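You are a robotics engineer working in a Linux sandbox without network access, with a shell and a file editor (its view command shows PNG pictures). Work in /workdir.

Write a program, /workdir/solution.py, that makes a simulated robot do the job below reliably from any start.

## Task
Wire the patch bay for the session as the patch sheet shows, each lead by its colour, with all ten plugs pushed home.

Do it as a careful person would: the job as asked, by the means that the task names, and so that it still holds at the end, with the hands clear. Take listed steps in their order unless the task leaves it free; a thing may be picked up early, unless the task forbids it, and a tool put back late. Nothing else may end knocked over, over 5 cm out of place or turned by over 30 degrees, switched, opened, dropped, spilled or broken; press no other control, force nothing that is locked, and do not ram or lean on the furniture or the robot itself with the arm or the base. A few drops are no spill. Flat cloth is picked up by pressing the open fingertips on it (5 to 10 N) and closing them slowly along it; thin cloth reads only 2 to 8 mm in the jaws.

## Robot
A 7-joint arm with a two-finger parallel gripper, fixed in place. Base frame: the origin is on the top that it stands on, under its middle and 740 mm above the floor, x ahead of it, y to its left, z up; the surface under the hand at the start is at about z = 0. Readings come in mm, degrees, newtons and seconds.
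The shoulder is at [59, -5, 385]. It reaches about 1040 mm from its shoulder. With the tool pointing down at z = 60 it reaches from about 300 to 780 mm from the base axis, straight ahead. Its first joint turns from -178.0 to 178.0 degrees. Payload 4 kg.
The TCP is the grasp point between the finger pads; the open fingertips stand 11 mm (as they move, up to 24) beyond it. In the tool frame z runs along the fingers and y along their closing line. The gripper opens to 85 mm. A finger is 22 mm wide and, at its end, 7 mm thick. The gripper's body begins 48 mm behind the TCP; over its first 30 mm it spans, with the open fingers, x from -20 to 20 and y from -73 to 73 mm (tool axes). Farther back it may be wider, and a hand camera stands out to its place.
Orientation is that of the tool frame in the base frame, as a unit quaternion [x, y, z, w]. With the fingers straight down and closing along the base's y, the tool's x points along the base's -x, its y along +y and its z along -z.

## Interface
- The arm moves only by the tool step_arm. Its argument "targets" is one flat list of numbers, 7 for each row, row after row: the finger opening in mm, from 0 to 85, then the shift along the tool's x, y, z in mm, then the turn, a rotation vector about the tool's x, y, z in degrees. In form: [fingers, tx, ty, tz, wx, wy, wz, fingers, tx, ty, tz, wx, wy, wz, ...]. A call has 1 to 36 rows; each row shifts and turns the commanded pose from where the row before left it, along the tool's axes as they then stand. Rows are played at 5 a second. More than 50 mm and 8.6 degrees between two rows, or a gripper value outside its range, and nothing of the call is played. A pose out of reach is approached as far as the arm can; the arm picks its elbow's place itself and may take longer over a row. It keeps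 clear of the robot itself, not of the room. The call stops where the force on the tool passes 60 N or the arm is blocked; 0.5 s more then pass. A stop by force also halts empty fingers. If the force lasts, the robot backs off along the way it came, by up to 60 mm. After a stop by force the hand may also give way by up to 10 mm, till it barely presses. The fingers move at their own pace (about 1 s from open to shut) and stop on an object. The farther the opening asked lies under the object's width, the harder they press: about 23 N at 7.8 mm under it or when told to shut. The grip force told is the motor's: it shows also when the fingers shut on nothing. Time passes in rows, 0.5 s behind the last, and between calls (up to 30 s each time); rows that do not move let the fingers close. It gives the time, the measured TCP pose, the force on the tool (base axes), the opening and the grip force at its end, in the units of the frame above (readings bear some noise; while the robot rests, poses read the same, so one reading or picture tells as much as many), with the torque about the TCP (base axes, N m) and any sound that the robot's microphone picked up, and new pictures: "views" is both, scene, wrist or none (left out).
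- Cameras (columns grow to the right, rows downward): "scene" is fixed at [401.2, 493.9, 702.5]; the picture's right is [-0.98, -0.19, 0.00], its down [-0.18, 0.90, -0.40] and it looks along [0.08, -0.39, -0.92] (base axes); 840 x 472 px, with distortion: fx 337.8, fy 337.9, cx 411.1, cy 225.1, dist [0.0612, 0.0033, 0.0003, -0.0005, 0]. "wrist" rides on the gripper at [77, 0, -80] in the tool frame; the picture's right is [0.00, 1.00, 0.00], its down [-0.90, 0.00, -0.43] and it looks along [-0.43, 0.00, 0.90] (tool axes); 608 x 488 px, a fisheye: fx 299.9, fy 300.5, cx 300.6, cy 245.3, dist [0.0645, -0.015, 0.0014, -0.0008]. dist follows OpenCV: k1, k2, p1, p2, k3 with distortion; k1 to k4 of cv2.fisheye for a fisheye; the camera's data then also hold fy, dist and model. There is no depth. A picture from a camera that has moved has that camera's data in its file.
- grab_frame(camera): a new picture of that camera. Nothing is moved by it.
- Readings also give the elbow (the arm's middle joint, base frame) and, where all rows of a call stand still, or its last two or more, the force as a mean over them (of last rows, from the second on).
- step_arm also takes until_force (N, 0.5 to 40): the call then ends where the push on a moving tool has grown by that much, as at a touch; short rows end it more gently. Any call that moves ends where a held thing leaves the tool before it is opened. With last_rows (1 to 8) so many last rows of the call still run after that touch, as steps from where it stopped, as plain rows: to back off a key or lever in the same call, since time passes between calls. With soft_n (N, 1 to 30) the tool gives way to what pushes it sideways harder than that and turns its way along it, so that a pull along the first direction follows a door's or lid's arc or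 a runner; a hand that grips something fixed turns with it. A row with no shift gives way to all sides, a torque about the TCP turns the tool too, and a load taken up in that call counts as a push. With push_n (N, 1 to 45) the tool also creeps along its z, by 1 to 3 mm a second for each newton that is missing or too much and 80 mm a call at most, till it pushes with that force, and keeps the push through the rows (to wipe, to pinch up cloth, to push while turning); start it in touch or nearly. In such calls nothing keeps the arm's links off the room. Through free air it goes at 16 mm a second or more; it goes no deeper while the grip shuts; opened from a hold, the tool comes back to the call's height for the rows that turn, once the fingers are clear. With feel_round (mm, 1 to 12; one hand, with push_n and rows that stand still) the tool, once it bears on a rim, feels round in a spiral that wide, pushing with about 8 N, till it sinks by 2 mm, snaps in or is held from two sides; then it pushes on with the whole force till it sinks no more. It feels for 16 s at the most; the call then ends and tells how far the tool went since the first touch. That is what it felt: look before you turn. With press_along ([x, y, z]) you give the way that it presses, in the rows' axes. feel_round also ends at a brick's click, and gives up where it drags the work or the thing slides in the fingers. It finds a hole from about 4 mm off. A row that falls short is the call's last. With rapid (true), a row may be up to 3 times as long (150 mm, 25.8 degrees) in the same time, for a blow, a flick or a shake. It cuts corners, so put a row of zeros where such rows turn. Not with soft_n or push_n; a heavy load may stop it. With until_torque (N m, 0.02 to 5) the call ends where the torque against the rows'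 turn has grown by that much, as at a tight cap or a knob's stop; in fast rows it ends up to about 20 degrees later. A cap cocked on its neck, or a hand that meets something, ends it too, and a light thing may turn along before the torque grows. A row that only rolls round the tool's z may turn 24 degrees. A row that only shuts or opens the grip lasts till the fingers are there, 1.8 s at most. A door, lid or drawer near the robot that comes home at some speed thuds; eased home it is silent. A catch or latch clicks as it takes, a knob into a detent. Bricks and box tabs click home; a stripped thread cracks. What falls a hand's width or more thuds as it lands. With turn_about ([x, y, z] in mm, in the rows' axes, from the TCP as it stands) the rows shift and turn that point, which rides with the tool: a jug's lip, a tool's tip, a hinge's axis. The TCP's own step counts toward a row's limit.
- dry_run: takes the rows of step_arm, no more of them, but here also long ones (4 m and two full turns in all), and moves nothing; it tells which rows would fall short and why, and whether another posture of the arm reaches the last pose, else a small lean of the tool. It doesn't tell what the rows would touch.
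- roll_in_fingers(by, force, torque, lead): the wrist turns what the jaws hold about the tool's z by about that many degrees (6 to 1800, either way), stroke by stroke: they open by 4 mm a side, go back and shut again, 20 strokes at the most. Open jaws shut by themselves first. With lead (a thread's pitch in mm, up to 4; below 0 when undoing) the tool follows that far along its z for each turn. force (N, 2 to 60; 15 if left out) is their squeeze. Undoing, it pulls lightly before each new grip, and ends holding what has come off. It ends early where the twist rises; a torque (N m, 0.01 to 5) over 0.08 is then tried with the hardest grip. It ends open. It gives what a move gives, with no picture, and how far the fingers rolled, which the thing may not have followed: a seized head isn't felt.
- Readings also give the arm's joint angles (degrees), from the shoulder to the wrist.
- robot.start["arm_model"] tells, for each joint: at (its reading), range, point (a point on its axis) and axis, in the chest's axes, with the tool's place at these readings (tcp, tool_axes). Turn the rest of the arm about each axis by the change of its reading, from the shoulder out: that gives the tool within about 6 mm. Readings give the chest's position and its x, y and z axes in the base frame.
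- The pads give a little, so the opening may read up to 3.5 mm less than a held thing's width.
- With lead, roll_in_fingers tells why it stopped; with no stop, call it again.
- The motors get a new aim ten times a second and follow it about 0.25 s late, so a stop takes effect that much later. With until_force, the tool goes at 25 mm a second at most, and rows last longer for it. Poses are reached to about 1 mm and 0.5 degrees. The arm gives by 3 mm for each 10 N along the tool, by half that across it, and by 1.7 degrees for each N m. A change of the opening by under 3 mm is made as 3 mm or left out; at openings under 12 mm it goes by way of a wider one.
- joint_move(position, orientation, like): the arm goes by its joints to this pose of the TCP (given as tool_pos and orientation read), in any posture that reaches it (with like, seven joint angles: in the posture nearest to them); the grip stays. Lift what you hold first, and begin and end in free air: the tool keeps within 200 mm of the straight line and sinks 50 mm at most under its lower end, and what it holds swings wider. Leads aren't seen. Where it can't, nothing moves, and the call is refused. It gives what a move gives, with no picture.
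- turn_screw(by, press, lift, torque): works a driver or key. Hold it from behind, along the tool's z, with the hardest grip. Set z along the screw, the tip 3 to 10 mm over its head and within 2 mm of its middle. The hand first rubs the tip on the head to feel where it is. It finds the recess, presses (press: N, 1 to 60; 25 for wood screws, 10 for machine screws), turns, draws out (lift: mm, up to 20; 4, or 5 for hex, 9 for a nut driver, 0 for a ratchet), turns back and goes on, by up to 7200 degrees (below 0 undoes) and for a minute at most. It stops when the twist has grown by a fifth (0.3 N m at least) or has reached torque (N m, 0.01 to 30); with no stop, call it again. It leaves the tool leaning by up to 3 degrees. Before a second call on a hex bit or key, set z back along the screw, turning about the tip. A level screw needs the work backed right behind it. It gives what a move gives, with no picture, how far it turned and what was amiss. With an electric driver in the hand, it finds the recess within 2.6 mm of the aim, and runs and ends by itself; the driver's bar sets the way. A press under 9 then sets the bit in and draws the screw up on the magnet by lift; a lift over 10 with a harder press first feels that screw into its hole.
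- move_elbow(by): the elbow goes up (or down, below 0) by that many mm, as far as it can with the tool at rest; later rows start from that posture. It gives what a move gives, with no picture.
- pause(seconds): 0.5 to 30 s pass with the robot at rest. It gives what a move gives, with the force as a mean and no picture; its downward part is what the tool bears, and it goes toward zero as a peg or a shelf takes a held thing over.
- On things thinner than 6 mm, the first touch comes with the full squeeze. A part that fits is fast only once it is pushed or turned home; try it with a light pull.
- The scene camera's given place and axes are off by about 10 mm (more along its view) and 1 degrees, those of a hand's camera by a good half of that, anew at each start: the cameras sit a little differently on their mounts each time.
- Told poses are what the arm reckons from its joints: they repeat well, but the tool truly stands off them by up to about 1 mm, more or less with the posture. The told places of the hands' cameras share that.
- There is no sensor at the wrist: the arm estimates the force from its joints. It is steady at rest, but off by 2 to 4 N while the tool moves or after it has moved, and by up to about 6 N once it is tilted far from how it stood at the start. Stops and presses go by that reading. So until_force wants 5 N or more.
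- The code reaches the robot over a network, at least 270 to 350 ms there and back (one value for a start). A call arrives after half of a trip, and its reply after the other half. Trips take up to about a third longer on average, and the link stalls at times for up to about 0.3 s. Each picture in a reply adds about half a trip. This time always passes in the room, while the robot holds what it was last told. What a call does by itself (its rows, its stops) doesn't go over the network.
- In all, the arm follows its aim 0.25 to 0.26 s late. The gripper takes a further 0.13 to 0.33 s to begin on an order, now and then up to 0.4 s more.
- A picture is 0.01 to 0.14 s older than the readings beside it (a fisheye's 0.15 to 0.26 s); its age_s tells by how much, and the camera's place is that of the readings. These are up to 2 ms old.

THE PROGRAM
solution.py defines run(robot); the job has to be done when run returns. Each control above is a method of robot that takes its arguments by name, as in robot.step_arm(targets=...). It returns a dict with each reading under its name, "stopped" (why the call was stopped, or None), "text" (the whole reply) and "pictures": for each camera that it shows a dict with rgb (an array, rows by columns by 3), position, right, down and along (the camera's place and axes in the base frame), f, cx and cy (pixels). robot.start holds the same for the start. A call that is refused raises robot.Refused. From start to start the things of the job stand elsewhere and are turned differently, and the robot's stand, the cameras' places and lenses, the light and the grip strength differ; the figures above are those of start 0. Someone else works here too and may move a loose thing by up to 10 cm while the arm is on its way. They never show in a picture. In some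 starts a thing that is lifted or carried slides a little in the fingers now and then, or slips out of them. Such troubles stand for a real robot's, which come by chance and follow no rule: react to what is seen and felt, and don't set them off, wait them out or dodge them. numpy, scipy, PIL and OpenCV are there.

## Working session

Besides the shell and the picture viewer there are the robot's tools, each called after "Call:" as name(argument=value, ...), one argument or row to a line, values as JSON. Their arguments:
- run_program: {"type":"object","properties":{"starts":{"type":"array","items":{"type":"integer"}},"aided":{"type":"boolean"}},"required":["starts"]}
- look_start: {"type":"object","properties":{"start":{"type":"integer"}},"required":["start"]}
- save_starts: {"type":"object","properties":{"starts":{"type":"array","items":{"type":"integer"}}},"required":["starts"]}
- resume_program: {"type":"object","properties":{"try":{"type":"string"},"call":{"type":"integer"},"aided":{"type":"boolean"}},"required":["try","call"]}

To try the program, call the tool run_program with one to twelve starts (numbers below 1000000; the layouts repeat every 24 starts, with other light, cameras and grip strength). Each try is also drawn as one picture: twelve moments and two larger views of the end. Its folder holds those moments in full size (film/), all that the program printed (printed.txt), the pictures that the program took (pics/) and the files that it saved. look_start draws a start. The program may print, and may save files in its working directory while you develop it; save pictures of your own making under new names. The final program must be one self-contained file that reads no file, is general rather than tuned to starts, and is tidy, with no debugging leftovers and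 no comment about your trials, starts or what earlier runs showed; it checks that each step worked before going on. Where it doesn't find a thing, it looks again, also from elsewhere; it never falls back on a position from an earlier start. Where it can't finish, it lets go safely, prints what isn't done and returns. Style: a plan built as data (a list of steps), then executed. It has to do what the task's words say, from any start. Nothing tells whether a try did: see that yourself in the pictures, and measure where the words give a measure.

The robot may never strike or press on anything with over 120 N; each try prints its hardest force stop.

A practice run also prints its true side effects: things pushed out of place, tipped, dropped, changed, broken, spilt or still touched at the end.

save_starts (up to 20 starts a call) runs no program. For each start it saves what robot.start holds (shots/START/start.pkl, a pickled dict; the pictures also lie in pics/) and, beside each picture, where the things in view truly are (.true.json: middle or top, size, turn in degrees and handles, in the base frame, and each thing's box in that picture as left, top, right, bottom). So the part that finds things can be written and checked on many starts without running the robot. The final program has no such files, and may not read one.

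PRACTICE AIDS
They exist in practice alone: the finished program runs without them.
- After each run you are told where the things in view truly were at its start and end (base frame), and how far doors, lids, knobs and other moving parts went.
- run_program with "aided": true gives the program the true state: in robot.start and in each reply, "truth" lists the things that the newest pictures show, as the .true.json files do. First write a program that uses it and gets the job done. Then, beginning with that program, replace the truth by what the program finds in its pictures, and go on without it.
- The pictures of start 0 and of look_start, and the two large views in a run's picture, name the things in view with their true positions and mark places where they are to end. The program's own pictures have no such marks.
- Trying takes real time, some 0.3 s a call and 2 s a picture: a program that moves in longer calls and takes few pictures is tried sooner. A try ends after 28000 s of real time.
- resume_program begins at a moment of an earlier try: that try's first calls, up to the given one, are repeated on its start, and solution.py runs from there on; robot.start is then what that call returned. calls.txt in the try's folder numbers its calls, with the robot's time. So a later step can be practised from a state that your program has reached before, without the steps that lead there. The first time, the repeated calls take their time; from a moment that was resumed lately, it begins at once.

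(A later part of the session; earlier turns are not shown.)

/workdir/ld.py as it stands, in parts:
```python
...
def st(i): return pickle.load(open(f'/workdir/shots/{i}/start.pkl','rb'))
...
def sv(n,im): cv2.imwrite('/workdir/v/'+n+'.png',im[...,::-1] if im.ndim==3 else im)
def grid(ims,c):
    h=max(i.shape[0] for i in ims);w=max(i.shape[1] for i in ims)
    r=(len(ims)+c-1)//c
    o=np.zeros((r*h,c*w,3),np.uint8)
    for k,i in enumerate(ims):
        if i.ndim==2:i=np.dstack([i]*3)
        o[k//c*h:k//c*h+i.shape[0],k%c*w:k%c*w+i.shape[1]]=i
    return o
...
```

```bash
cd /workdir && cat src/h_run.py src/d_plug.py src/x_log.py mk.sh
```

```text
# ---------------------------------------------------------------- the plan

Step = namedtuple("Step", "action colour socket", defaults=(None, None))
PREPARATION = [Step("find_bay"), Step("calibrate"), Step("read_sheet"), Step("survey")]


def awkwardness(order, places, overlaps, tightness):
    """How much leads get in each other's way in an order of (colour, first socket, second)."""
    cost, seated = 0.0, []
    for k, (colour, *sockets) in enumerate(order):
        x, y = places[colour]
        low, high = sorted((y, SOCKETS[sockets[0]][1]))
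        cost += 0.003 * (high - low) - 0.0005 * y * (len(order) - k)
        cost += 5 * (sockets[0][0] == "out" and x < 0 and high - low < 80)    # over its own plug
        for later, *_ in order[k + 1:]:
            cost += 6 * ((later, colour) in overlaps)                         # drawn from under it
            cost += 2 * (low < places[later][1] < high)                       # towed across it
        for other in seated:
            cost += (1 + (other[0] == "out")) * (low < SOCKETS[other][1] < high)
            cost += 5 * (x < 0 and abs(SOCKETS[other][1] - y) < 80)           # buried by its lead
        for socket in sockets:
            cost += tightness(socket, frozenset(s for s in seated if s[0] == "out" != socket[0]
                                                and abs(s[1] - socket[1] - 0.5) < 2))
            seated.append(socket)
    return cost


def wiring_plan(job):
    """Connect lead after lead in the handiest order; then go over all plugs once more."""
    @functools.lru_cache(None)
    def tightness(socket, above):
        roll, gap = roll_for(job.bay, socket, WELL_HELD, above)
        return (roll != 0) + 2 * (gap < 0) + 100 * (gap < -6)

    places = {colour: np.mean([job.bay.into(plug.p)[:2] for plug in job.lying.get(colour) or [job.bay]], 0)
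              for colour in COLOURS}
    orders = (order for colours in itertools.permutations(COLOURS) for order in itertools.product(
        *([(c, *pair) for pair in itertools.permutations(job.wiring[c])] for c in colours)))
    order = min(orders, key=lambda order: awkwardness(order, places, job.overlaps, tightness))
    steps = [Step("connect", colour, socket) for colour, *sockets in order for socket in sockets]
    return steps + sorted(steps, key=lambda step: step.socket) + [Step("withdraw")]


def execute(job, plan, tries=4):
    """Do each step, and again where it fails. Gives the steps that stay undone, with the reason."""
    undone = {}
    for step in plan:
        for _ in range(tries):
            try:
                getattr(job, step.action)(*filter(None, step[1:]))
                undone.pop(step, None)
                break
            except Trouble as trouble:
                dbg("TROUBLE", trouble)
                undone[step] = trouble
                job.recover(step.colour)
        if step in undone and step in PREPARATION:
            break
    return undone


def run(robot):
    job = Job(robot)
    undone = execute(job, PREPARATION) or execute(job, wiring_plan(job))
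    for step, trouble in undone.items():
        print("Not done:", *filter(None, step), "-", trouble)
    print(f"{len(job.home)} of {2 * len(COLOURS)} plugs are home.")
# ---------------------------------------------------------------- finding plugs

def paints(shot, seen):
    """For each colour, and for black and grey, how much each pixel looks like it."""
    rgb = np.log(blur(shot.rgb, 0.7) + 10)
    usual = np.median(shot.rgb[seen > 0], 0)
    table = cv2.medianBlur(np.where(seen[..., None] > 0, shot.rgb, usual).astype(np.uint8), 81)
    tint = rgb - np.log(table + np.float32(10))
    cast = np.log(usual[::2] + 10) - np.log(usual[1] + 10)
    hue = rgb[..., ::2] - rgb[..., 1:2] - 0.6 * np.clip(cast, -0.25, 0.25)
    maps = {colour: ramp(hue @ pure / np.dot(pure, pure), 0.3, 0.65)
            * ramp((tint[..., ::2] - tint[..., 1:2]) @ pure / np.dot(pure, pure), 0.15, 0.35)
            * ramp(unit(hue) @ unit(np.array(pure)), 0.75, 0.88) for colour, pure in HUES.items()}
    plain = ramp(norm(hue), 0.5, 0.3)
    maps["white"] = plain * ramp(tint[..., 1:].mean(-1), 0.06, 0.24)
    maps["black"] = plain * ramp(tint.max(-1), -0.2, -0.6)
    maps["grey"] = plain * ramp(abs(tint[..., 0]), 0.08, 0.35)
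    return {name: image * seen for name, image in maps.items()}


def plug_template():
    """Points on a plug, with weights for its colour, black and grey there."""
    parts = [((-17.5, 17.5), (0.8, 5.5), 2, (0.55, 0, 0)),    # barrel
             ((-17, 17), (9, 12), 0, (-0.35, 0, 0)),          # beside it
             ((-29, -22), (0.5, 2), 3, (-0.2, 0.22, 0)),      # boot
             ((-27, -21), (5, 8), 0, (-0.1, -0.08, 0)),
             ((-43, -33), (0.3, 1.3), 0, (0.18, -0.1, 0)),    # cable
             ((-43, -33), (5, 8), 0, (-0.12, 0, 0)),
             ((21.5, 27), (3, 6), 4, (-0.2, 0, 0)),           # before the barrel
             ((27, 47), (0.5, 2), 0, (-0.1, 0, 0.12)),        # pin
             ((27, 47), (6, 8), 0, (0, 0, -0.08))]
    points, weights = [], []
    for xs, ys, z, weight in parts:
        ys = np.linspace(*ys, 3)
        patch = plane(BASE.at_height(z), np.linspace(*xs, int(np.ptp(xs) / 2.5) + 2), np.r_[-ys, ys])
        points += list(patch.reshape(-1, 3))
        weights += [np.array(weight) / patch[..., 0].size] * patch[..., 0].size
    return np.array(points), np.array(weights, np.float32)


class TableView:
    """What a picture of the hand's camera shows lying on the table."""
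    POINTS, WEIGHTS = plug_template()

    def __init__(self, shot, boxes):
        self.shot = shot
        self.seen = shot.clear_view(boxes)
        self.paint = paints(shot, self.seen)
        self.leads = ramp(np.max([self.paint[colour] for colour in COLOURS], 0), 0.4, 0.8)
        self.layers = {colour: blur(np.dstack([self.paint[n] for n in (colour, "black", "grey")]), 0.8)
                       for colour in COLOURS}

    def best_pose(self, colour, near, shifts, sways, yaws):
        """The likeliest pose of a plug near a given one, after its score."""
        poses = [near.then(R=attitude(yaw)) for yaw in yaws]
        moves = plane(BASE, shifts, sways).reshape(-1, 1, 3)
        points = np.array([pose.out(self.POINTS + moves) for pose in poses])
        score = (self.shot.sample(points, self.layers[colour]) * self.WEIGHTS).sum((2, 3))
        i, k = np.unravel_index(score.argmax(), score.shape)
        return float(score[i, k]), poses[i].then(moves[k, 0])

    def plugs(self, colour, expected=()):
        """The poses of the plugs of a colour, the clearest first. Expected ones may be half hidden."""
        eye = self.shot.camera.p
        reach = span(min(1.9 * eye[2], 520), 2)
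        grid = plane(flat_pose(*eye[:2], 0, BARREL_RADIUS), reach, reach)
        paint = self.shot.sample(grid, self.paint[colour])
        rough = [self.best_pose(colour, Pose(grid[r, c], np.eye(3)), span(15, 3), [0], range(0, 360, 5))
                 for r, c in peaks(blur(paint, 2.5) - 0.8 * blur(paint, 7), 0.27, 5)[:30]]
        found = []
        for bonus, pose in [(0, p) for score, p in rough if score > 0.36] + [(0.2, p) for p in expected]:
            _, pose = self.best_pose(colour, pose, span(3, 1), span(2, 1), span(6, 1.5))
            score, pose = self.best_pose(colour, pose, span(1, 0.5), span(1, 0.5), span(1.5, 0.75))
            if score + bonus > 0.6:
                found.append((score, pose))
        plugs = []
        for _, pose in sorted(found, key=lambda f: -f[0]):
            body = pose.out(np.outer((BOOT_END + 6, -10, 0, 10), X))
            if all(plug_box(p).distance(body).min() > 0 for p in plugs):
                plugs.append(pose)
        return plugs

    def standing_out(self, colour, home):
        """How far a plug in a socket is from home; None if none of this colour shows there."""
        score, pose = self.best_pose(colour, home, np.arange(-24, 4, 0.5), span(3, 1), span(3, 1.5))
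        return -float(home.into(pose.p)[0]) if score > 0.3 else None

    def cable(self, colour, plug, step=6.0):
        """Poses along a plug's cable, from its boot on, each facing the plug."""
        at, poses = plug.then(BOOT_END * X).at_height(CABLE_RADIUS), []
        ridge, bends = blur(self.paint[colour], 1.5), span(36, 3)
        for _ in range(26):
            ways = [at.then(R=attitude(bend)) for bend in bends]
            ahead = np.array([way.out(np.outer(range(3, 19, 2), -X)) for way in ways])
            score = self.shot.sample(ahead, ridge).mean(1) - 0.002 * abs(bends)
            if score.max() < 0.25:
                break
            at = ways[score.argmax()].then(-step * X)
            poses.append(at)
        return poses

    def covered(self, pose, xs, ys):
        """The share of a patch of table that leads lie on."""
        return float(self.shot.sample(plane(pose.at_height(4), xs, ys), self.leads).mean())

    def overlaps(self, lying):
        """Pairs of colours of which the first lies on the second and so cuts it in pieces."""
        masks, pieces = {}, {}
        for colour in COLOURS:
            mask = (self.paint[colour] > 0.3).astype(np.uint8)
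            for plug in lying.get(colour, []):
                ends = self.shot.project(plug.out(np.outer((BOOT_END - 4, PIN_END), X)))
                cv2.line(mask, *map(tuple, ends.astype(int).tolist()), 1, 4)
            _, labels, stats, _ = cv2.connectedComponentsWithStats(mask)
            pieces[colour] = labels * (stats[:, cv2.CC_STAT_AREA] > 40)[labels]
            masks[colour] = cv2.dilate(np.uint8(pieces[colour] > 0), np.ones((7, 7), np.uint8)) > 0
        touched = {(a, b): np.count_nonzero(np.unique(pieces[b][masks[a]]))
                   for a, b in itertools.permutations(COLOURS, 2)}
        return {(a, b) for a, b in touched if touched[a, b] > touched[b, a]}


def slipped(held, slide, pivot):
    """A plug's pose in the hand after it slid along itself and tipped up about the pads."""
    middle = held.into(np.zeros(3)) * X
    return held.then(middle, attitude(0, pivot)).then(slide * X - middle)


def measure_slip(shot, colour, held):
    """How a held plug has slid and pivoted, from three of its rims; None if they don't show."""
    angles = np.radians(np.linspace(-55, 55, 12))
    rims = np.array([np.c_[np.full(12, x), r * np.sin(angles), r * np.cos(angles)] for x, r in
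                     ((BOOT_END, CABLE_RADIUS), (-BARREL_END, 4.5), (BARREL_END, BARREL_RADIUS))])
    rgb = np.log(blur(shot.rgb, 0.7) + 10)
    if colour in HUES:
        pure = np.array(HUES[colour])
        paint = ramp((rgb[..., ::2] - rgb[..., 1:2]) @ pure / (pure @ pure), 0.2, 1.0)
    else:
        paint = np.log(blur(shot.rgb.min(-1), 0.7) + 60) * 1.5
    slope = np.gradient(blur(paint, 1), axis=0)

    def best(slides, pivots):
        slips = list(itertools.product(slides, pivots))
        points = shot.hand.out([slipped(held, *slip).out(rims) for slip in slips])
        score = np.sqrt(np.maximum(shot.sample(points, slope).mean(2) * (-1, 1, -1), 0))
        k = score.sum(1).argmax()
        return np.array(slips[k]), score[k].min()

    slip, _ = best(span(16, 0.5), span(20, 1))
    slip, score = best(slip[0] + span(0.6, 0.1), slip[1] + span(1.2, 0.2))
    return slip if score > 0.2 else None




import pickle, time, traceback
TAP=[]
def where(p):
    b=TAP[0].job.bay; return (*[int(round(v)) for v in b.into(p.p)[:2]],round(wrap(p.yaw-b.yaw)))
def kind(m):
    t=turn_of(attitude(m.hand.yaw).T@m.hand.R)[:2].round().astype(int).tolist()
    return 'rake%s>%d'%(t,norm(m.stroke[-1].p-m.hand.p)) if isinstance(m,Rake) else 's%d/%d%s'%(m.spot.cost,m.opening,t)
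def dbg(*a,tag=None):
    if not TAP: return
    t=TAP[0]
    print('#%d %.0fs'%(t.n,t.log[-1].get('clock',0) or 0),*[str(x).replace('array','').replace('np.float64','') for x in a],file=t.f,flush=True)
    if tag: t.log[-1]['tag']=tag; t.log[-1]['held']=None if t.job.held is None else tuple(t.job.held)
    if a[0]=='=====': t.step=a[1:]
class Tap:
    def __init__(s, robot):
        s.r=robot; s.start=robot.start; s.Refused=robot.Refused; s.log=[dict(robot.start)]; s.n=0; s.step=None; TAP[:]=[s]; s.f=open('dbg.txt','w')
        np.set_printoptions(suppress=True,linewidth=200)
    def __getattr__(s, name):
        def f(**k):
            o=getattr(s.r,name)(**k); s.n+=1; j=s.job
            s.log.append(dict({q:s.log[-1].get(q) for q in ('tool_pos','orientation','width','clock')},**o,call=name,args=k,step=s.step,tag='',aim=tuple(j.arm.aim),mount=j.arm.mount.copy(),bay=None if j.bay is None else tuple(j.bay),sheet=None if j.sheet is None else tuple(j.sheet),seated=dict(j.seated)))
            if o.get('stopped'): dbg('   STOP',o['stopped'][:70],o.get('tool_pos'),o.get('wrist_force'))
            if o.get('heard') not in (None,'snap'): dbg('   HEARD',o['heard'])
            return o
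        return f
_run,_init=run,Job.__init__
def _tapped(s,r): _init(s,r); r.job=s
Job.__init__=_tapped
def run(robot):
    r=Tap(robot); t0=time.process_time()
    try:
        _run(r); r.job.arm.shot(); dbg('end',round(time.process_time()-t0),tag='end')
    except Exception:
        dbg('CRASH',traceback.format_exc()); print('CRASH')
    finally:
        pickle.dump(r.log,open('log.pkl','wb'))
#!/bin/bash
# mk.sh [dev file]: join the parts; a dev file is appended for practice only
cd /workdir; cat src/[a-h]_*.py > lib.py; cat lib.py $@ > solution.py; python3 -c "import solution"
```

```bash
cd /workdir && cat src/b_shot.py src/c_sheet.py; cat sm.py pv.py ld.py ed.py t15.py; ls; ls tries 2>/dev/null | tail -20
```

```text
# ---------------------------------------------------------------- pictures

class Shot:
    """A picture with its camera. mount is the camera's shift and turn on its mount."""

    def __init__(self, picture, mount=np.zeros(6), hand=None, opening=OPEN):
        self.rgb = np.asarray(picture["rgb"], np.float32)
        u, _, v = np.linalg.svd(np.array([picture[k] for k in ("right", "down", "along")]).T)
        self.told = Pose(np.array(picture["position"], float), u @ v)
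        self.focal = np.array([picture["f"], picture.get("fy", picture["f"])])
        self.centre = np.array([picture["cx"], picture["cy"]])
        self.dist = np.r_[picture.get("dist", []), np.zeros(5)]
        self.fisheye = picture.get("model") == "fisheye"
        self.hand, self.opening = hand, opening
        self.remount(mount)

    def remount(self, mount):
        self.camera = self.told.then(mount[:3], turn(mount[3:]))

    def project(self, points):
        q = self.camera.into(points)
        k = self.dist
        if self.fisheye:
            r = np.maximum(norm(q[..., :2]), 1e-9)
            t = np.minimum(np.arctan2(r, q[..., 2]), 1.6)
            xy = q[..., :2] * (t * np.polyval([*k[3::-1], 1], t * t) / r)[..., None]
        else:
            a, b = np.moveaxis(np.clip(q[..., :2] / np.maximum(q[..., 2:], 1e-3), -4, 4), -1, 0)
            r2 = a * a + b * b
            gain = np.polyval([k[4], k[1], k[0], 1], r2)
            xy = np.stack([a * gain + 2 * k[2] * a * b + k[3] * (r2 + 2 * a * a),
                           b * gain + 2 * k[3] * a * b + k[2] * (r2 + 2 * b * b)], -1)
        return xy * self.focal + self.centre

    def sample(self, points, image=None):
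        """The picture's values (or those of an image like it) at points in space."""
        image = self.rgb if image is None else image
        pixels = self.project(points).astype(np.float32)
        values = cv2.remap(image, pixels.reshape(-1, pixels.shape[-2], 2), None, cv2.INTER_LINEAR)
        return values.reshape(pixels.shape[:-1] + image.shape[2:])

    def clear_view(self, boxes=()):
        """1 where neither the lens's rim nor the hand nor one of the boxes fills the picture."""
        rows, columns = self.rgb.shape[:2]
        mask = np.full((rows, columns), not self.fisheye, np.float32)
        if self.fisheye:
            cv2.circle(mask, tuple(self.centre.astype(int)), int(1.09 * self.focal[0]), 1, -1)
        if self.hand is not None:
            h = self.opening / 2
            parts = [((-12, h - 0.5, -8), (12, h + 8, 32)), ((-13, h, 2), (13, h + 14, 32)),
                     ((-15, h, 24), (15, h + 19, 60)), ((-15, h, 35), (15, h + 34, 60)),
                     ((-15, h, 50), (15, h + 48, 80)), ((-20, -65, 64), (20, 65, 90))]
            flipped = self.hand.then(R=attitude(180))
            boxes = [*boxes, *(Box(side, *part) for part in parts for side in (self.hand, flipped))]
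        for box in boxes:
            lattice = np.stack(np.meshgrid(*np.linspace(box.low, box.high, 6).T), -1)
            pixels = self.project(box.pose.out(lattice.reshape(-1, 3)))
            cv2.fillConvexPoly(mask, cv2.convexHull(np.round(pixels).astype(np.int32)), 0)
        return mask


def plane(pose, xs, ys):
    """Points on a frame's xy plane: one row for each y, one column for each x."""
    x, y = np.meshgrid(xs, ys)
    return pose.out(np.stack([x, y, np.zeros_like(x)], -1))


def span(half, step):
    return np.arange(-half, half + step / 2, step, dtype=float)


def blur(image, sigma):
    return cv2.GaussianBlur(np.asarray(image, np.float32), (0, 0), sigma)


def ramp(value, low, high):
    return np.clip((value - low) / (high - low), 0, 1).astype(np.float32)


def correlation(a, b):
    return float(unit(a - a.mean()) @ unit(b - b.mean()))


def match(image, template):
    """Correlation of an odd-sized template, centred on each pixel of the image."""
    grain = np.indices(image.shape).sum(0) % 2 * 4    # keeps plain areas from scoring
    score = cv2.matchTemplate((image + grain).astype(np.float32), template.astype(np.float32),
                              cv2.TM_CCOEFF_NORMED)
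    return np.pad(score, [(n // 2, n // 2) for n in template.shape])


def peaks(score, least, apart):
    """Rows and columns of the local maxima over least, the best first."""
    top = cv2.dilate(score, np.ones((2 * apart + 1,) * 2, np.uint8))
    found = np.argwhere((score == top) & (score > least))
    return found[np.argsort(-score[tuple(found.T)])]


def summit(three):
    """Where the parabola through three values peaks, from the middle one."""
    a, b, c = three
    return float(np.clip(0.5 * (a - c) / min(a - 2 * b + c, -1e-9), -1, 1))


def robust_fit(cost, start, scale):
    """Least squares, in which misfits far over scale count for little."""
    def shifted(v):
        return cost(start + v - 1)

    plain = least_squares(shifted, np.ones(len(start))).x
    return start + least_squares(shifted, plain, loss="soft_l1", f_scale=scale).x - 1


# ---------------------------------------------------------------- finding the bay

def bay_top_shade(x, y):
    """Brightness of the bay's top: a white strip in front, a title on the dark rest."""
    return np.where(x < 36, 1.0, np.where((abs(x - 76) < 11) & (abs(y) < 79), 0.55, 0.0))


def bay_likeness(shot, bay):
    """How well a picture agrees with a dark box at this pose on a lighter table."""
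    lid = bay.then((BAY_DEPTH / 2, 0, BAY_HEIGHT))
    points = plane(lid, span(100, 5), span(230, 5))
    eye, q = bay.into(shot.camera.p), bay.into(points)
    box = bay_box(bay)
    with np.errstate(divide="ignore", invalid="ignore"):
        hits = (np.array([box.low, box.high])[:, None, None] - eye) / (q - eye)
    on_box = hits.min(0).max(-1) < hits.max(0).min(-1)
    on_top = box.distance(points) < 0.1
    model = np.where(on_top, bay_top_shade(q[..., 0], q[..., 1]), np.where(on_box, -0.2, 0.75))
    rgb = shot.sample(points)
    seen = rgb.sum(-1) > 3
    dark = seen & on_top & (abs(q[..., 0] - 78) < 30) & (abs(q[..., 1]) < 150)
    if seen.mean() < 0.7 or dark.sum() < 300:
        return 0.0
    rgb = np.log(blur(rgb, 1) + 10)
    grey, blueness, model = rgb.mean(-1), rgb[..., 2] - rgb[..., 0], blur(model, 1)
    return np.mean([correlation(model[seen], grey[seen]), correlation(model[dark], grey[dark]),
                    correlation(on_box[seen], blueness[seen])])


def bay_guesses(shot):
    """Rough poses of the bay from its top, as (likeness, pose)."""
    step = 6.0
    points = plane(flat_pose(450, 0, 0, BAY_HEIGHT), span(660, step), span(840, step))
    grey = np.log(shot.sample(points, blur(shot.rgb.mean(-1), 1)) + 10)
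    guesses = []
    for yaw in range(0, 360, 4):
        q = flat_pose(0, 0, yaw).into(plane(BASE, span(204, step), span(204, step)))
        inside = ((abs(q[..., 0]) < BAY_DEPTH / 2) & (abs(q[..., 1]) < BAY_LENGTH / 2)) * 1.0
        shade = bay_top_shade(q[..., 0] + BAY_DEPTH / 2, q[..., 1])
        weight = inside / inside.sum()
        shade -= (shade * weight).sum()
        spread = cv2.filter2D(grey * grey, -1, weight) - cv2.filter2D(grey, -1, weight) ** 2
        score = cv2.filter2D(grey, -1, shade * weight) / np.sqrt(
            (spread + 0.01) * (shade * shade * weight).sum(), dtype=np.float32)
        for r, c in peaks(score, 0.45, 4)[:10]:
            guesses.append(flat_pose(*points[r, c, :2], yaw).then((-BAY_DEPTH / 2, 0, 0)))
    return sorted(((bay_likeness(shot, g), g) for g in guesses), key=lambda g: -g[0])


def bay_by_strip(shot, bay):
    """The bay's pose, set right by the white strip on its top; None if that is away."""
    step = 0.5
    xs, grey, seen = span(70, step), np.log(shot.rgb.mean(-1) + 10), shot.clear_view()
    best, found = 0.5, None
    for yaw in span(7, 0.2):
        turned = bay.then(R=attitude(yaw))
        points = plane(turned.at_height(STRIP_HEIGHT), xs, span(180, 4))
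        slope = blur(np.gradient(shot.sample(points, grey), axis=1), 2) * 6
        weight = cv2.erode(shot.sample(points, seen), np.ones((3, 15), np.uint8))
        profile = (slope * weight).sum(0) / np.maximum(weight.sum(0), 15)
        shifts = span(25, step)
        front, back = (np.interp(shifts + edge, xs, profile) for edge in STRIP_EDGES)
        score = front - 0.5 * back
        if score.max() > best:
            best, found = score.max(), turned.then((shifts[score.argmax()], 0, 0))
    if found is None:
        return None
    ys, shifts = span(320, 2), span(120, 2)
    points = plane(found.at_height(STRIP_HEIGHT), np.add.outer(STRIP_EDGES, (-3, 3)).ravel(), ys)
    is_strip = ramp(shot.sample(points, grey) @ (-1, 1, 1, -1), 0.3, 1.0) - 0.5
    is_strip *= shot.sample(points, seen).min(1)
    score = (abs(ys - shifts[:, None]) < BAY_LENGTH / 2 - 2) @ is_strip
    moved = score.max() > score[len(shifts) // 2] + 4
    return found.then(shifts[np.argmax(score - 0.01 * abs(shifts))] * Y) if moved else found


def face_plane(bay, middle, half_width, half_height, step):
    face = bay.then(middle, np.array([Y, Z, X]).T)
    return plane(face, span(half_width, step), span(half_height, step))


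def ring_template(half, step):
    radius = norm(plane(BASE, span(half, step), span(half, step)))
    return blur((radius > RING_RADII[0]) & (radius < RING_RADII[1]), 0.8 / step)


def find_hole(shot, bay, socket):
    """How far a socket's hole is from its place on the face; None if it doesn't show."""
    points = face_plane(bay, SOCKETS[socket], 18, 12, 0.25)
    score = match(shot.sample(points, shot.rgb.mean(-1)), ring_template(7.5, 0.25))
    found = peaks(score, 0.7, 20)
    return bay.into(points[tuple(found[0])]) - SOCKETS[socket] if len(found) else None


def find_rings(shot, bay):
    """The bright rings of empty sockets, as points on the plane of the bay's face."""
    step = 0.5
    points = face_plane(bay, BAY_HEIGHT / 2 * Z, 260, 100, step)
    score = match(shot.sample(points, shot.rgb.mean(-1)), ring_template(11.5, step))
    seen = cv2.blur(shot.sample(points, shot.clear_view()), (33, 33)) > 0.95
    return np.array([points[r, c] + step * (summit(score[r, c - 1:c + 2]) * bay.R[:, 1]
                                            + summit(score[r - 1:r + 2, c]) * Z)
                     for r, c in peaks(score, 0.72, 20) if seen[r, c]]).reshape(-1, 3)


def name_rings(rings, bay, free):
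    """Match rings with the whole pattern of free sockets, where the bay is known roughly."""
    found = bay.into(rings)[:, 1:] @ [1, 1j]
    model = np.array([SOCKETS[s][1:] for s in free]) @ [1, 1j]
    matches = set()
    for a, b in itertools.combinations(found, 2):
        for m, n in itertools.permutations(model, 2):
            gain = (b - a) / (n - m)
            if abs(gain - 1) < 0.25 and abs(a - m) < 120:
                miss = abs((a + gain * (model - m))[:, None] - found)
                matches.add(tuple((s, int(row.argmin())) for s, row in zip(free, miss)
                                  if row.min() < 9))
    best = max(matches, key=len, default=())
    if any(len(other) == len(best) and not set(other) & set(best) for other in matches):
        return {}
    return {s: rings[i] for s, i in best}


def near_rings(rings, bay, free, within):
    """Match rings with the free sockets that are expected right there."""
    named = {}
    for s in free:
        miss = norm(rings - bay.out(SOCKETS[s]))
        if len(rings) and miss.min() < within:
            named[s] = rings[miss.argmin()]
    return named


def sighting(shot, named):
    """Named rings as (shot, their places on the bay, their pixels)."""
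    return shot, np.array([SOCKETS[s] for s in named]), shot.project(list(named.values()))


def fit_bay(sightings, bay, mount=None):
    """Fit the bay's pose, and the mount if given: pose, mount and typical misfit in pixels."""
    def moved(v):
        return bay.then((*v[:2], 0), attitude(v[2]))

    def misfit(v):
        if mount is not None:
            for shot, _, _ in sightings:
                shot.remount(v[3:])
        return np.concatenate([(shot.project(moved(v).out(places)) - pixels).ravel()
                               for shot, places, pixels in sightings])

    def cost(v):
        return np.r_[misfit(v), 0.01 * v[:3], 0.02 * v[3:6], 0.2 * v[6:]]

    v = robust_fit(cost, np.zeros(3) if mount is None else np.r_[0, 0, 0, mount], 0.6)
    return moved(v), v[3:], float(np.percentile(abs(misfit(v)), 80))


# ---------------------------------------------------------------- reading the sheet

def read_sheet(shot, bay):
    """The sheet's pose and the two sockets of each colour, or None."""
    step = 2.5
    paper = cv2.medianBlur(shot.rgb.astype(np.uint8), 45)
    tint = np.log((blur(shot.rgb, 1) + 10) / (paper + np.float32(10)))
    marked = blur(np.minimum(norm(tint), 1.0) * shot.clear_view(), 2.5)
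    middle = bay.then((270, 0, 0))
    grid = plane(middle, span(380, step), span(560, step))
    layers = {z: shot.sample(grid + z * Z, marked) for z in {d[2] for d in SHEET_DOTS.values()}}
    dots = np.array(list(SHEET_DOTS.values()))
    guesses = []
    for yaw in span(40, 1.25):
        shifts = np.round(dots @ attitude(yaw).T / step).astype(int)
        score = np.mean([np.roll(layers[dot[2]], (-dy, -dx), (0, 1))
                         for dot, (dx, dy, _) in zip(dots, shifts)], 0)
        guesses += [(score[r, c], flat_pose(*grid[r, c, :2], bay.yaw + yaw))
                    for r, c in peaks(score, 0.5, 3)[:5]]
    names, tints = list(DOT_TINTS), np.array(list(DOT_TINTS.values()))
    for _, sheet in sorted(guesses, key=lambda g: -g[0]):
        miss = norm(shot.sample(sheet.out(dots), tint)[:, None] - tints)
        wiring = {colour: [s for s, k in zip(SHEET_DOTS, miss.argmin(1)) if names[k] == colour]
                  for colour in COLOURS}
        if (miss.min(1).max() < 0.6 and all(len(pair) == 2 for pair in wiring.values())
                and shot.sample(sheet.out(dots), shot.clear_view()).min() > 0.5):
            return sheet, wiring
    return None


# sm.py RUNGLOB : one line per connect; sm.py RUN a:b : lines of those calls
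import sys,glob,re
for d in sorted(glob.glob('/workdir/runs/'+sys.argv[1]),key=lambda d:int(d.split('start')[-1])):
    L=open(d+'/dbg.txt').read().split('\n')
    if len(sys.argv)>2:
        a,b=map(int,sys.argv[2].split(':'))
        for l in L:
            m=re.match(r'#(\d+) \d+s +(.*)',l)
            if m and a<=int(m[1])<=b: print(m[1],re.sub(r' +',' ',m[2]).replace(', ',',').replace("'",''))
        continue
    out=[d.split('/')[-1]+':']; cur=['prep']; 
    def flush():
        body=cur[1:]
        if body and body!=['s0']: out.append(' '.join(cur)+' |')
    for l in L:
        m=re.match(r'#(\d+) \d+s +(.*)',l)
        if not m:
            if l: cur.append(l)
            continue
        n,t=m[1],m[2]
        if t.startswith('====='):
            flush(); w=re.findall(r'\w+',t); cur=['#%s %s%s%s'%(n,w[0][0].upper(),w[1][0],w[2])]
        elif t.startswith('grip'): cur.append(t.split()[1].split('/')[0])
        elif t.startswith('raked'): cur.append('rake')
        elif t.startswith('TROUBLE'): cur.append('!'+t[8:].replace('the ','').replace('plug ','')[:26])
        elif t.startswith('HEARD'): cur.append('~'+t[6:])
        elif t.startswith('STOP'): cur.append('STOP('+t[5:22]+')')
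        elif t.startswith('no strip') or t.startswith('CRASH') or t.startswith('note'): cur.append(t)
        elif t.startswith('gap') and (t=='gap None' or abs(float(t[4:]))>2.5): cur.append(t[:8])
    flush(); print(*out)
# pv.py scale RUN:n,n RUN:n ...   nearest earlier pictures
import sys
from lg import *
ims=[]; sc=float(sys.argv[1])
for a in sys.argv[2:]:
    r,ns=a.split(':'); L=log(r)
    for n in map(int,ns.split(',')):
        while 'wrist' not in L[n]['pictures']: n-=1
        im=cv2.resize(L[n]['pictures']['wrist']['rgb'][:400,50:-50],None,fx=sc,fy=sc,interpolation=cv2.INTER_AREA); cv2.putText(im,r[9:]+' #%d'%n,(3,16),0,.6,(255,0,255),2); ims.append(im)
sv('a',grid(ims,min(len(ims),1850//ims[0].shape[1])))
import pickle,json,numpy as np,cv2
def st(i): return pickle.load(open(f'/workdir/shots/{i}/start.pkl','rb'))
def tr(i): return json.load(open(f'/workdir/shots/{i}/pics/000_scene.true.json'))['things']
def sv(n,im): cv2.imwrite('/workdir/v/'+n+'.png',im[...,::-1] if im.ndim==3 else im)
def grid(ims,c):
    h=max(i.shape[0] for i in ims);w=max(i.shape[1] for i in ims)
    r=(len(ims)+c-1)//c
    o=np.zeros((r*h,c*w,3),np.uint8)
    for k,i in enumerate(ims):
        if i.ndim==2:i=np.dstack([i]*3)
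        o[k//c*h:k//c*h+i.shape[0],k%c*w:k%c*w+i.shape[1]]=i
    return o
def tr2(i):
    T=tr(i)
    for x in json.load(open(f'/workdir/shots/{i}/pics/000_wrist.true.json'))['things']:
        if not any(y['name']==x['name'] and y.get('centre')==x.get('centre') for y in T): T.append(x)
    return T
def rep(f,a,b):
    p='/workdir/src/'+f; s=open(p).read(); assert s.count(a)==1,(s.count(a),a); open(p,'w').write(s.replace(a,b))
def between(f,a,b,new):
    p='/workdir/src/'+f; s=open(p).read(); assert s.count(a)==1,(s.count(a),a); i=s.index(a); j=s.index(b,i+1) if b else len(s); open(p,'w').write(s[:i]+new+s[j:])
import solution as S, time
from solution import *
from ld import *
import lg
S.where=lambda p:0
for s in range(24):
    T=tr2(s); j=Job.__new__(Job); P_=st(s)['pictures']; j.bay=max(bay_guesses(Shot(P_['scene']))[:1]+bay_guesses(Shot(P_['wrist']))[:1],key=lambda g:g[0])[1]; j.seated={}; j.misses=[]; j.overlaps=set()
    t=[x for x in T if x['name']=='patch sheet']; j.sheet=flat_pose(*t[0]['centre'][:2],t[0]['yaw']+90).then((-26,0,0)) if t else j.bay.then((300,0,0))
    j.wiring=dict(red=[('out',0),('in',1)],yellow=[('out',3),('in',0)],blue=[('out',4),('in',5)],green=[('out',1),('in',2)],white=[('out',5),('in',4)])
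    j.lying={}
    for c,P in lg.trueplugs(T): j.lying.setdefault(c,[]).append(Pose(*P).at_height(7))
    t0=time.time(); plan=wiring_plan(j); t1=time.time()
    o=[]
    for st_ in plan[:10:2]:
        m,p=j.choose(st_.colour,j.lying.get(st_.colour,[]),None)
        o.append('%s%s%d '%(st_.colour[0].upper(),st_.socket[0][0],st_.socket[1])+('%d,%d,%d %s'%(*j.bay.into(p.p)[:2],wrap(p.yaw-j.bay.yaw),kind(m).replace(' ','').replace('s0/26','').replace('[0,0]','')) if m else 'NONE%d'%len(j.lying.get(st_.colour,[]))))
    print(s,' | '.join(o),'%.1f'%(time.time()-t1))
cam.py
cl.py
ed.py
ld.py
lg.py
lib.py
mk.sh
pics
pv.py
runs
sh.py
shots
sl.py
sm.py
solution.py
src
start0
t1.py
t10.py
t11.py
t12.py
t13.py
t14.py
t15.py
t16.py
t17.py
t2.py
t3.py
t4.py
t5.py
t6.py
t7.py
t8.py
t9.py
tp.py
v
```

```bash
cd /workdir && python3 t15.py; python3 sm.py '015*'; cat lg.py; ls runs | tail -14; ls runs/015*start0; df -h . | tail -1
```

```text
0 Yo3 2,-252,24  | Ro0 133,293,-17 [9,0] | Gi2 0,321,8 s50/26[18,5] | Bi5 240,-331,-14 [0,-25] | Wi4 25,-427,21 [0,-10] 0.9
1 Yo3 -54,-212,-7  | Ro0 78,273,10 [6,-5] | Gi2 151,333,-4 [18,0] | Bi5 -5,-304,-6 [0,-15] | Wi4 -37,-403,-5 [0,-20] 1.3
2 Yo3 151,-264,11 [0,-15] | Ro0 37,266,13 [3,0] | Gi2 -30,330,19 [18,0] | Bi5 48,-305,-4 [-3,0] | Wi4 31,-398,9 [0,-25] 0.5
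3 Yo3 99,-268,15 [-6,0] | Ro0 -35,225,14  | Gi2 0,342,14 [18,0] | Bi5 190,-325,17 rake[-30,0]>90 | Wi4 23,-431,15 [0,-20] 1.5
4 Ri1 -82,171,-2 [3,0] | Yo3 -86,-207,-3  | Gi2 -55,319,30 rake[30,0]>45 | Bi5 72,-256,-28 [6,-5] | Wi4 98,-418,-12 [0,-25] 0.9
5 Yo3 -7,-223,1 [0,-10] | Ri1 NONE0 | Gi2 45,348,45 rake[30,0]>120 | Bi5 132,-245,4 [-6,0] | Wi4 118,-401,28 [0,-20] 0.6
6 Yo3 3,-271,-16 [-3,0] | Ro0 59,276,-16 [15,0] | Gi2 168,297,23 [18,0] | Bi5 6,-309,-18 [0,-10] | Wi4 -82,-388,-28 [0,-10] 1.0
7 Yo3 125,-303,-17 [-9,0] | Ro0 90,255,-7 s110/18[12,5] | Go1 182,304,-1 rake[25,0]>105 | Bi5 18,-316,-14 [-3,0] | Wi4 -24,-425,-20 [0,-10] 2.2
8 Yo3 -6,-239,-13 [0,-15] | Ro0 NONE2 | Gi2 107,357,-10 rake[35,0]>91 | Bi5 134,-283,16 [-9,0] | Wi4 125,-376,24 s50/26[0,-35] 3.0
9 Ri1 -72,136,6  | Yo3 0,-226,9 [0,-15] | Gi2 146,336,1 [18,0] | Bi5 139,-340,27 s50/26[-18,-5] | Wi4 -44,-430,32 [-3,-10] 0.9
10 Yo3 26,-282,150 [15,5] | Ro0 -1,252,13 [3,-20] | Gi2 83,345,6 [12,0] | Bi5 82,-314,2 [0,-25] | Wi4 -23,-453,24 [0,-15] 1.5
11 Ri1 -91,153,40  | Yo3 33,-266,4  | Gi2 49,369,2 rake[35,0]>91 | Bi5 180,-332,-17 [0,-25] | Wi4 3,-418,23 [-3,0] 1.7
12 Yo3 155,-211,3  | Ro0 3,273,3 [9,0] | Gi2 19,318,1 [18,0] | Bi5 52,-311,1  | Wi4 42,-425,41 [0,-10] 1.5
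13 Yo3 35,-243,8 [9,0] | Ro0 172,214,17  | Gi2 110,339,-4 rake[30,0]>60 | Bi5 -3,-323,4  | Wi4 124,-420,0 [0,-25] 0.7
14 Yo3 -72,-142,-28  | Ro0 81,270,-9 [6,0] | Gi2 7,365,5 rake[30,0]>90 | Bi5 38,-273,-22 [0,-5] | Wi4 -45,-395,9 [-3,0] 2.4
15 Yo3 -2,-226,2 [0,-15] | Ro0 131,258,8 [6,5] | Gi2 -31,322,-3 [18,0] | Bi5 -8,-313,-6 [-3,-10] | Wi4 -33,-394,5 [0,-20] 0.4
16 Yo3 -19,-227,10 [3,0] | Ro0 18,278,14 [9,0] | Gi2 -47,345,41 rake[30,0]>120 | Bi5 91,-276,4 [-3,-5] | Wi4 -23,-387,-26  2.3
17 Yo3 11,-252,20 [3,0] | Ro0 107,226,23 s110/18[3,0] | Go1 -88,276,6 rake[30,0]>135 | Bi5 193,-290,-18 [-3,-10] | Wi4 135,-437,14 [0,-20] 1.5
18 Yo3 -97,-183,-15  | Gi2 192,247,12 [6,0] | Ro0 -21,268,-24 [12,0] | Bi5 -102,-282,-15  | Wi4 63,-339,-50 [0,-25] 0.1
19 Ri1 -105,155,-3  | Yo3 -117,-164,0  | Gi2 51,331,-2 [18,0] | Bi5 -1,-303,4 [-6,0] | Wi4 -3,-426,2 [-3,-15] 0.3
20 Ri1 -108,185,-2 [9,0] | Yo3 -58,-220,2  | Gi2 28,304,-15 s50/26[18,5] | Bi5 168,-253,-24 [-6,0] | Wi4 127,-349,1 [0,-25] 1.0
21 Ri1 -79,196,17 [6,0] | Yo3 -78,-148,-9  | Gi2 27,318,15 rake[30,0]>45 | Bi5 3,-289,-10 [-3,0] | Wi4 23,-372,29 [-18,0] 1.0
22 Yo3 -90,-199,23  | Ro0 145,269,14 [3,0] | Gi2 66,366,-19 rake[30,0]>105 | Bi5 -84,-306,-4  | Wi4 -75,-431,37 [-3,-10] 0.7
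23 Yo3 24,-254,-6 [6,-5] | Ro0 6,258,-9 [12,0] | Gi2 65,376,9 rake[35,0]>106 | Bi5 25,-292,-1 [-3,0] | Wi4 149,-335,-19 [0,-25] 2.9
015_start0: #42 Gi2 rake rake s0 | #68 Go1 s0 s0 | #98 Ro0 STOP(stopped in row 7:) !fingers landed on somethin | #103 Ro0 STOP(stopped in row 6:) !fingers landed on somethin | #107 Ro0 STOP(stopped in row 6:) !fingers landed on somethin | #112 Ro0 STOP(stopped in row 7:) !fingers landed on somethin | #117 Ri1 s184 s0 |
015_start5: #44 Ro0 !no loose red was found wit | #73 Ro0 !no loose red was found wit | #99 Ro0 !no loose red was found wit | #128 Ro0 !no loose red was found wit | #153 Ri1 !no loose red was found wit | #182 Ri1 !no loose red was found wit | #208 Ri1 s50 s0 | #239 Gi2 s50 s0 | #351 Ro0 s50 s0 |
015_start7: #28 Yi0 s0 s0 | #53 Ro0 s110 s0 | #100 Gi2 rake s110 s0 | #137 Go1 s0 !fingers did not close on a | #144 Go1 STOP(stopped in row 1:) s0 !fingers did not close on a | #151 Go1 STOP(stopped in row 5:) !fingers landed on somethin | #155 Go1 STOP(stopped in row 6:) !fingers landed on somethin | #231 Go1 s136 s166 STOP(stopped in row 5:) !no loose green was found w | #287 Go1 !no loose green was found w | #317 Go1 !no loose green was found w | #346 Go1 !no loose green was found w |
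015_start8: #44 Ro0 s172 s0 !fingers did not close on a | #67 Ro0 s0 !fingers did not close on a | #91 Ri1 s90 s0 | #123 Gi2 rake s130 s0 | #206 Wi4 s50 s0 |
015_start14: #24 Yi0 s90 s0 | #50 Ro0 s160 s0 | #95 Gi2 rake rake s110 s0 | #134 Go1 STOP(stopped in row 6:) !fingers landed on somethin | #157 Go1 s154 STOP(stopped in row 8:) !could not be lifted | #183 Go1 !way down is blocked | #189 Go1 STOP(stopped in row 5:) !way down is blocked | #196 Bi5 s0 no strip !did not find its socket | #223 Bi5 s0 !did not find its socket | #247 Bi5 s0 !sits badly in fingers STOP(stopped in row 4:) | #261 Bi5 s0 gap 19.8 !fingers did not close on p | #286 Bo4 s142 STOP(stopped in row 7:) !no loose blue was found wi | #324 Bo4 !no loose blue was found wi | #344 Bo4 !no loose blue was found wi | #364 Bo4 !no loose blue was found wi | #384 Wi4 s0 !did not find its socket | #406 Wi4 s0 gap 8.33 gap 3.33 | #443 Wo5 s0 gap 23.8 STOP(stopped in row 5:) !fingers did not get round  | #468 Wo5 gap 23.9 | #486 Bi5 gap None gap None gap None !is not in its socket | #490 Bi5 s110 !fingers did not close on a | #499 Bi5 STOP(stopped in row 4:) !fingers landed on somethin | #504 Bi5 STOP(stopped in row 5:) !fingers landed on somethin | #513 Go1 STOP(stopped in row 4:) !fingers landed on somethin | #518 Go1 s130 s0 | #548 Bo4 !no loose blue was found wi | #562 Bo4 !no loose blue was found wi | #576 Bo4 !no loose blue was found wi | #590 Bo4 !no loose blue was found wi |
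015_start22: #70 Gi2 rake rake rake s110 STOP(stopped in row 6:) s0 !sits badly in fingers | #141 Bi5 s0 s0 | #168 Bo4 rake s148 STOP(stopped in row 7:) s0 !fingers did not close on a | #200 Bo4 rake rake !no loose blue was found wi | #231 Bo4 rake rake s0 | #259 Wi4 s0 !sits badly in fingers |
import glob,pickle,numpy as np,cv2
from lib import *
from ld import *
def log(run):
    return pickle.load(open(sorted(glob.glob('/workdir/runs/%s'%run))[-1]+'/log.pkl','rb'))
def handof(e):
    tool=Rotation.from_quat(e['orientation']).as_matrix()
    return Pose(e['tool_pos']+GRIP_BEYOND_TCP*tool[:,2],tool@TOOL_IN_HAND)
def shot(e,mount=None):
    return Shot(e['pictures']['wrist'],e.get('mount',np.zeros(6)) if mount is None else mount,handof(e),e['width'])
def pics(L,tag=None): return [e for e in L if 'wrist' in e.get('pictures',{}) and (tag is None or e.get('tag')==tag)]
def truebay(T):
    b=[x for x in T if x['name']=='patch bay'][0]
    return flat_pose(*b['centre'][:2],b['yaw']+90).then((-60,0,0))
def alltruth(L):
    T={}
    for e in L[::-1]:
        for x in e.get('truth',[]): T[x['name']]=x
    return list(T.values())
def trueplugs(T):
    return [(x['name'].split()[0],flat_pose(*x['centre'][:2],x['yaw']+90,x['centre'][2]).then((-9,0,0))) for x in T if x['name'].endswith('plug')]
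def recal(L):
    P=pics(L)[2:6]; bay=Pose(*P[0]['bay']); S=[]; m=np.zeros(6)
    for k,e in enumerate(P):
        sh=shot(e,m); r=find_rings(sh,bay)
        n=name_rings(r,bay,list(SOCKETS)) if k==0 else near_rings(r,bay,list(SOCKETS),20)
        if n: S.append(sighting(sh,n))
        bay,m,f=fit_bay(S,bay,m)
    return bay,m,f
013_start4
013_start9
014_start0
014_start14
014_start17
014_start4
014_start7
014_start9
015_start0
015_start14
015_start22
015_start5
015_start7
015_start8
calls.txt
dbg.txt
film
film.png
log.pkl
pics
printed.txt
solution.py
/dev/vda        252G  4.5G   77G   6% /
```

```bash
cd /workdir && python3 - <<'E'
from ld import *
ims=[]
for s in (14,22,5,0,7,8):
    im=st(s)['pictures']['scene']['rgb'][:,110:730].copy(); cv2.putText(im,str(s),(5,20),0,.7,(255,0,255),2); ims.append(im)
sv('a',grid(ims,3))
E
```

```text
(no output)
```

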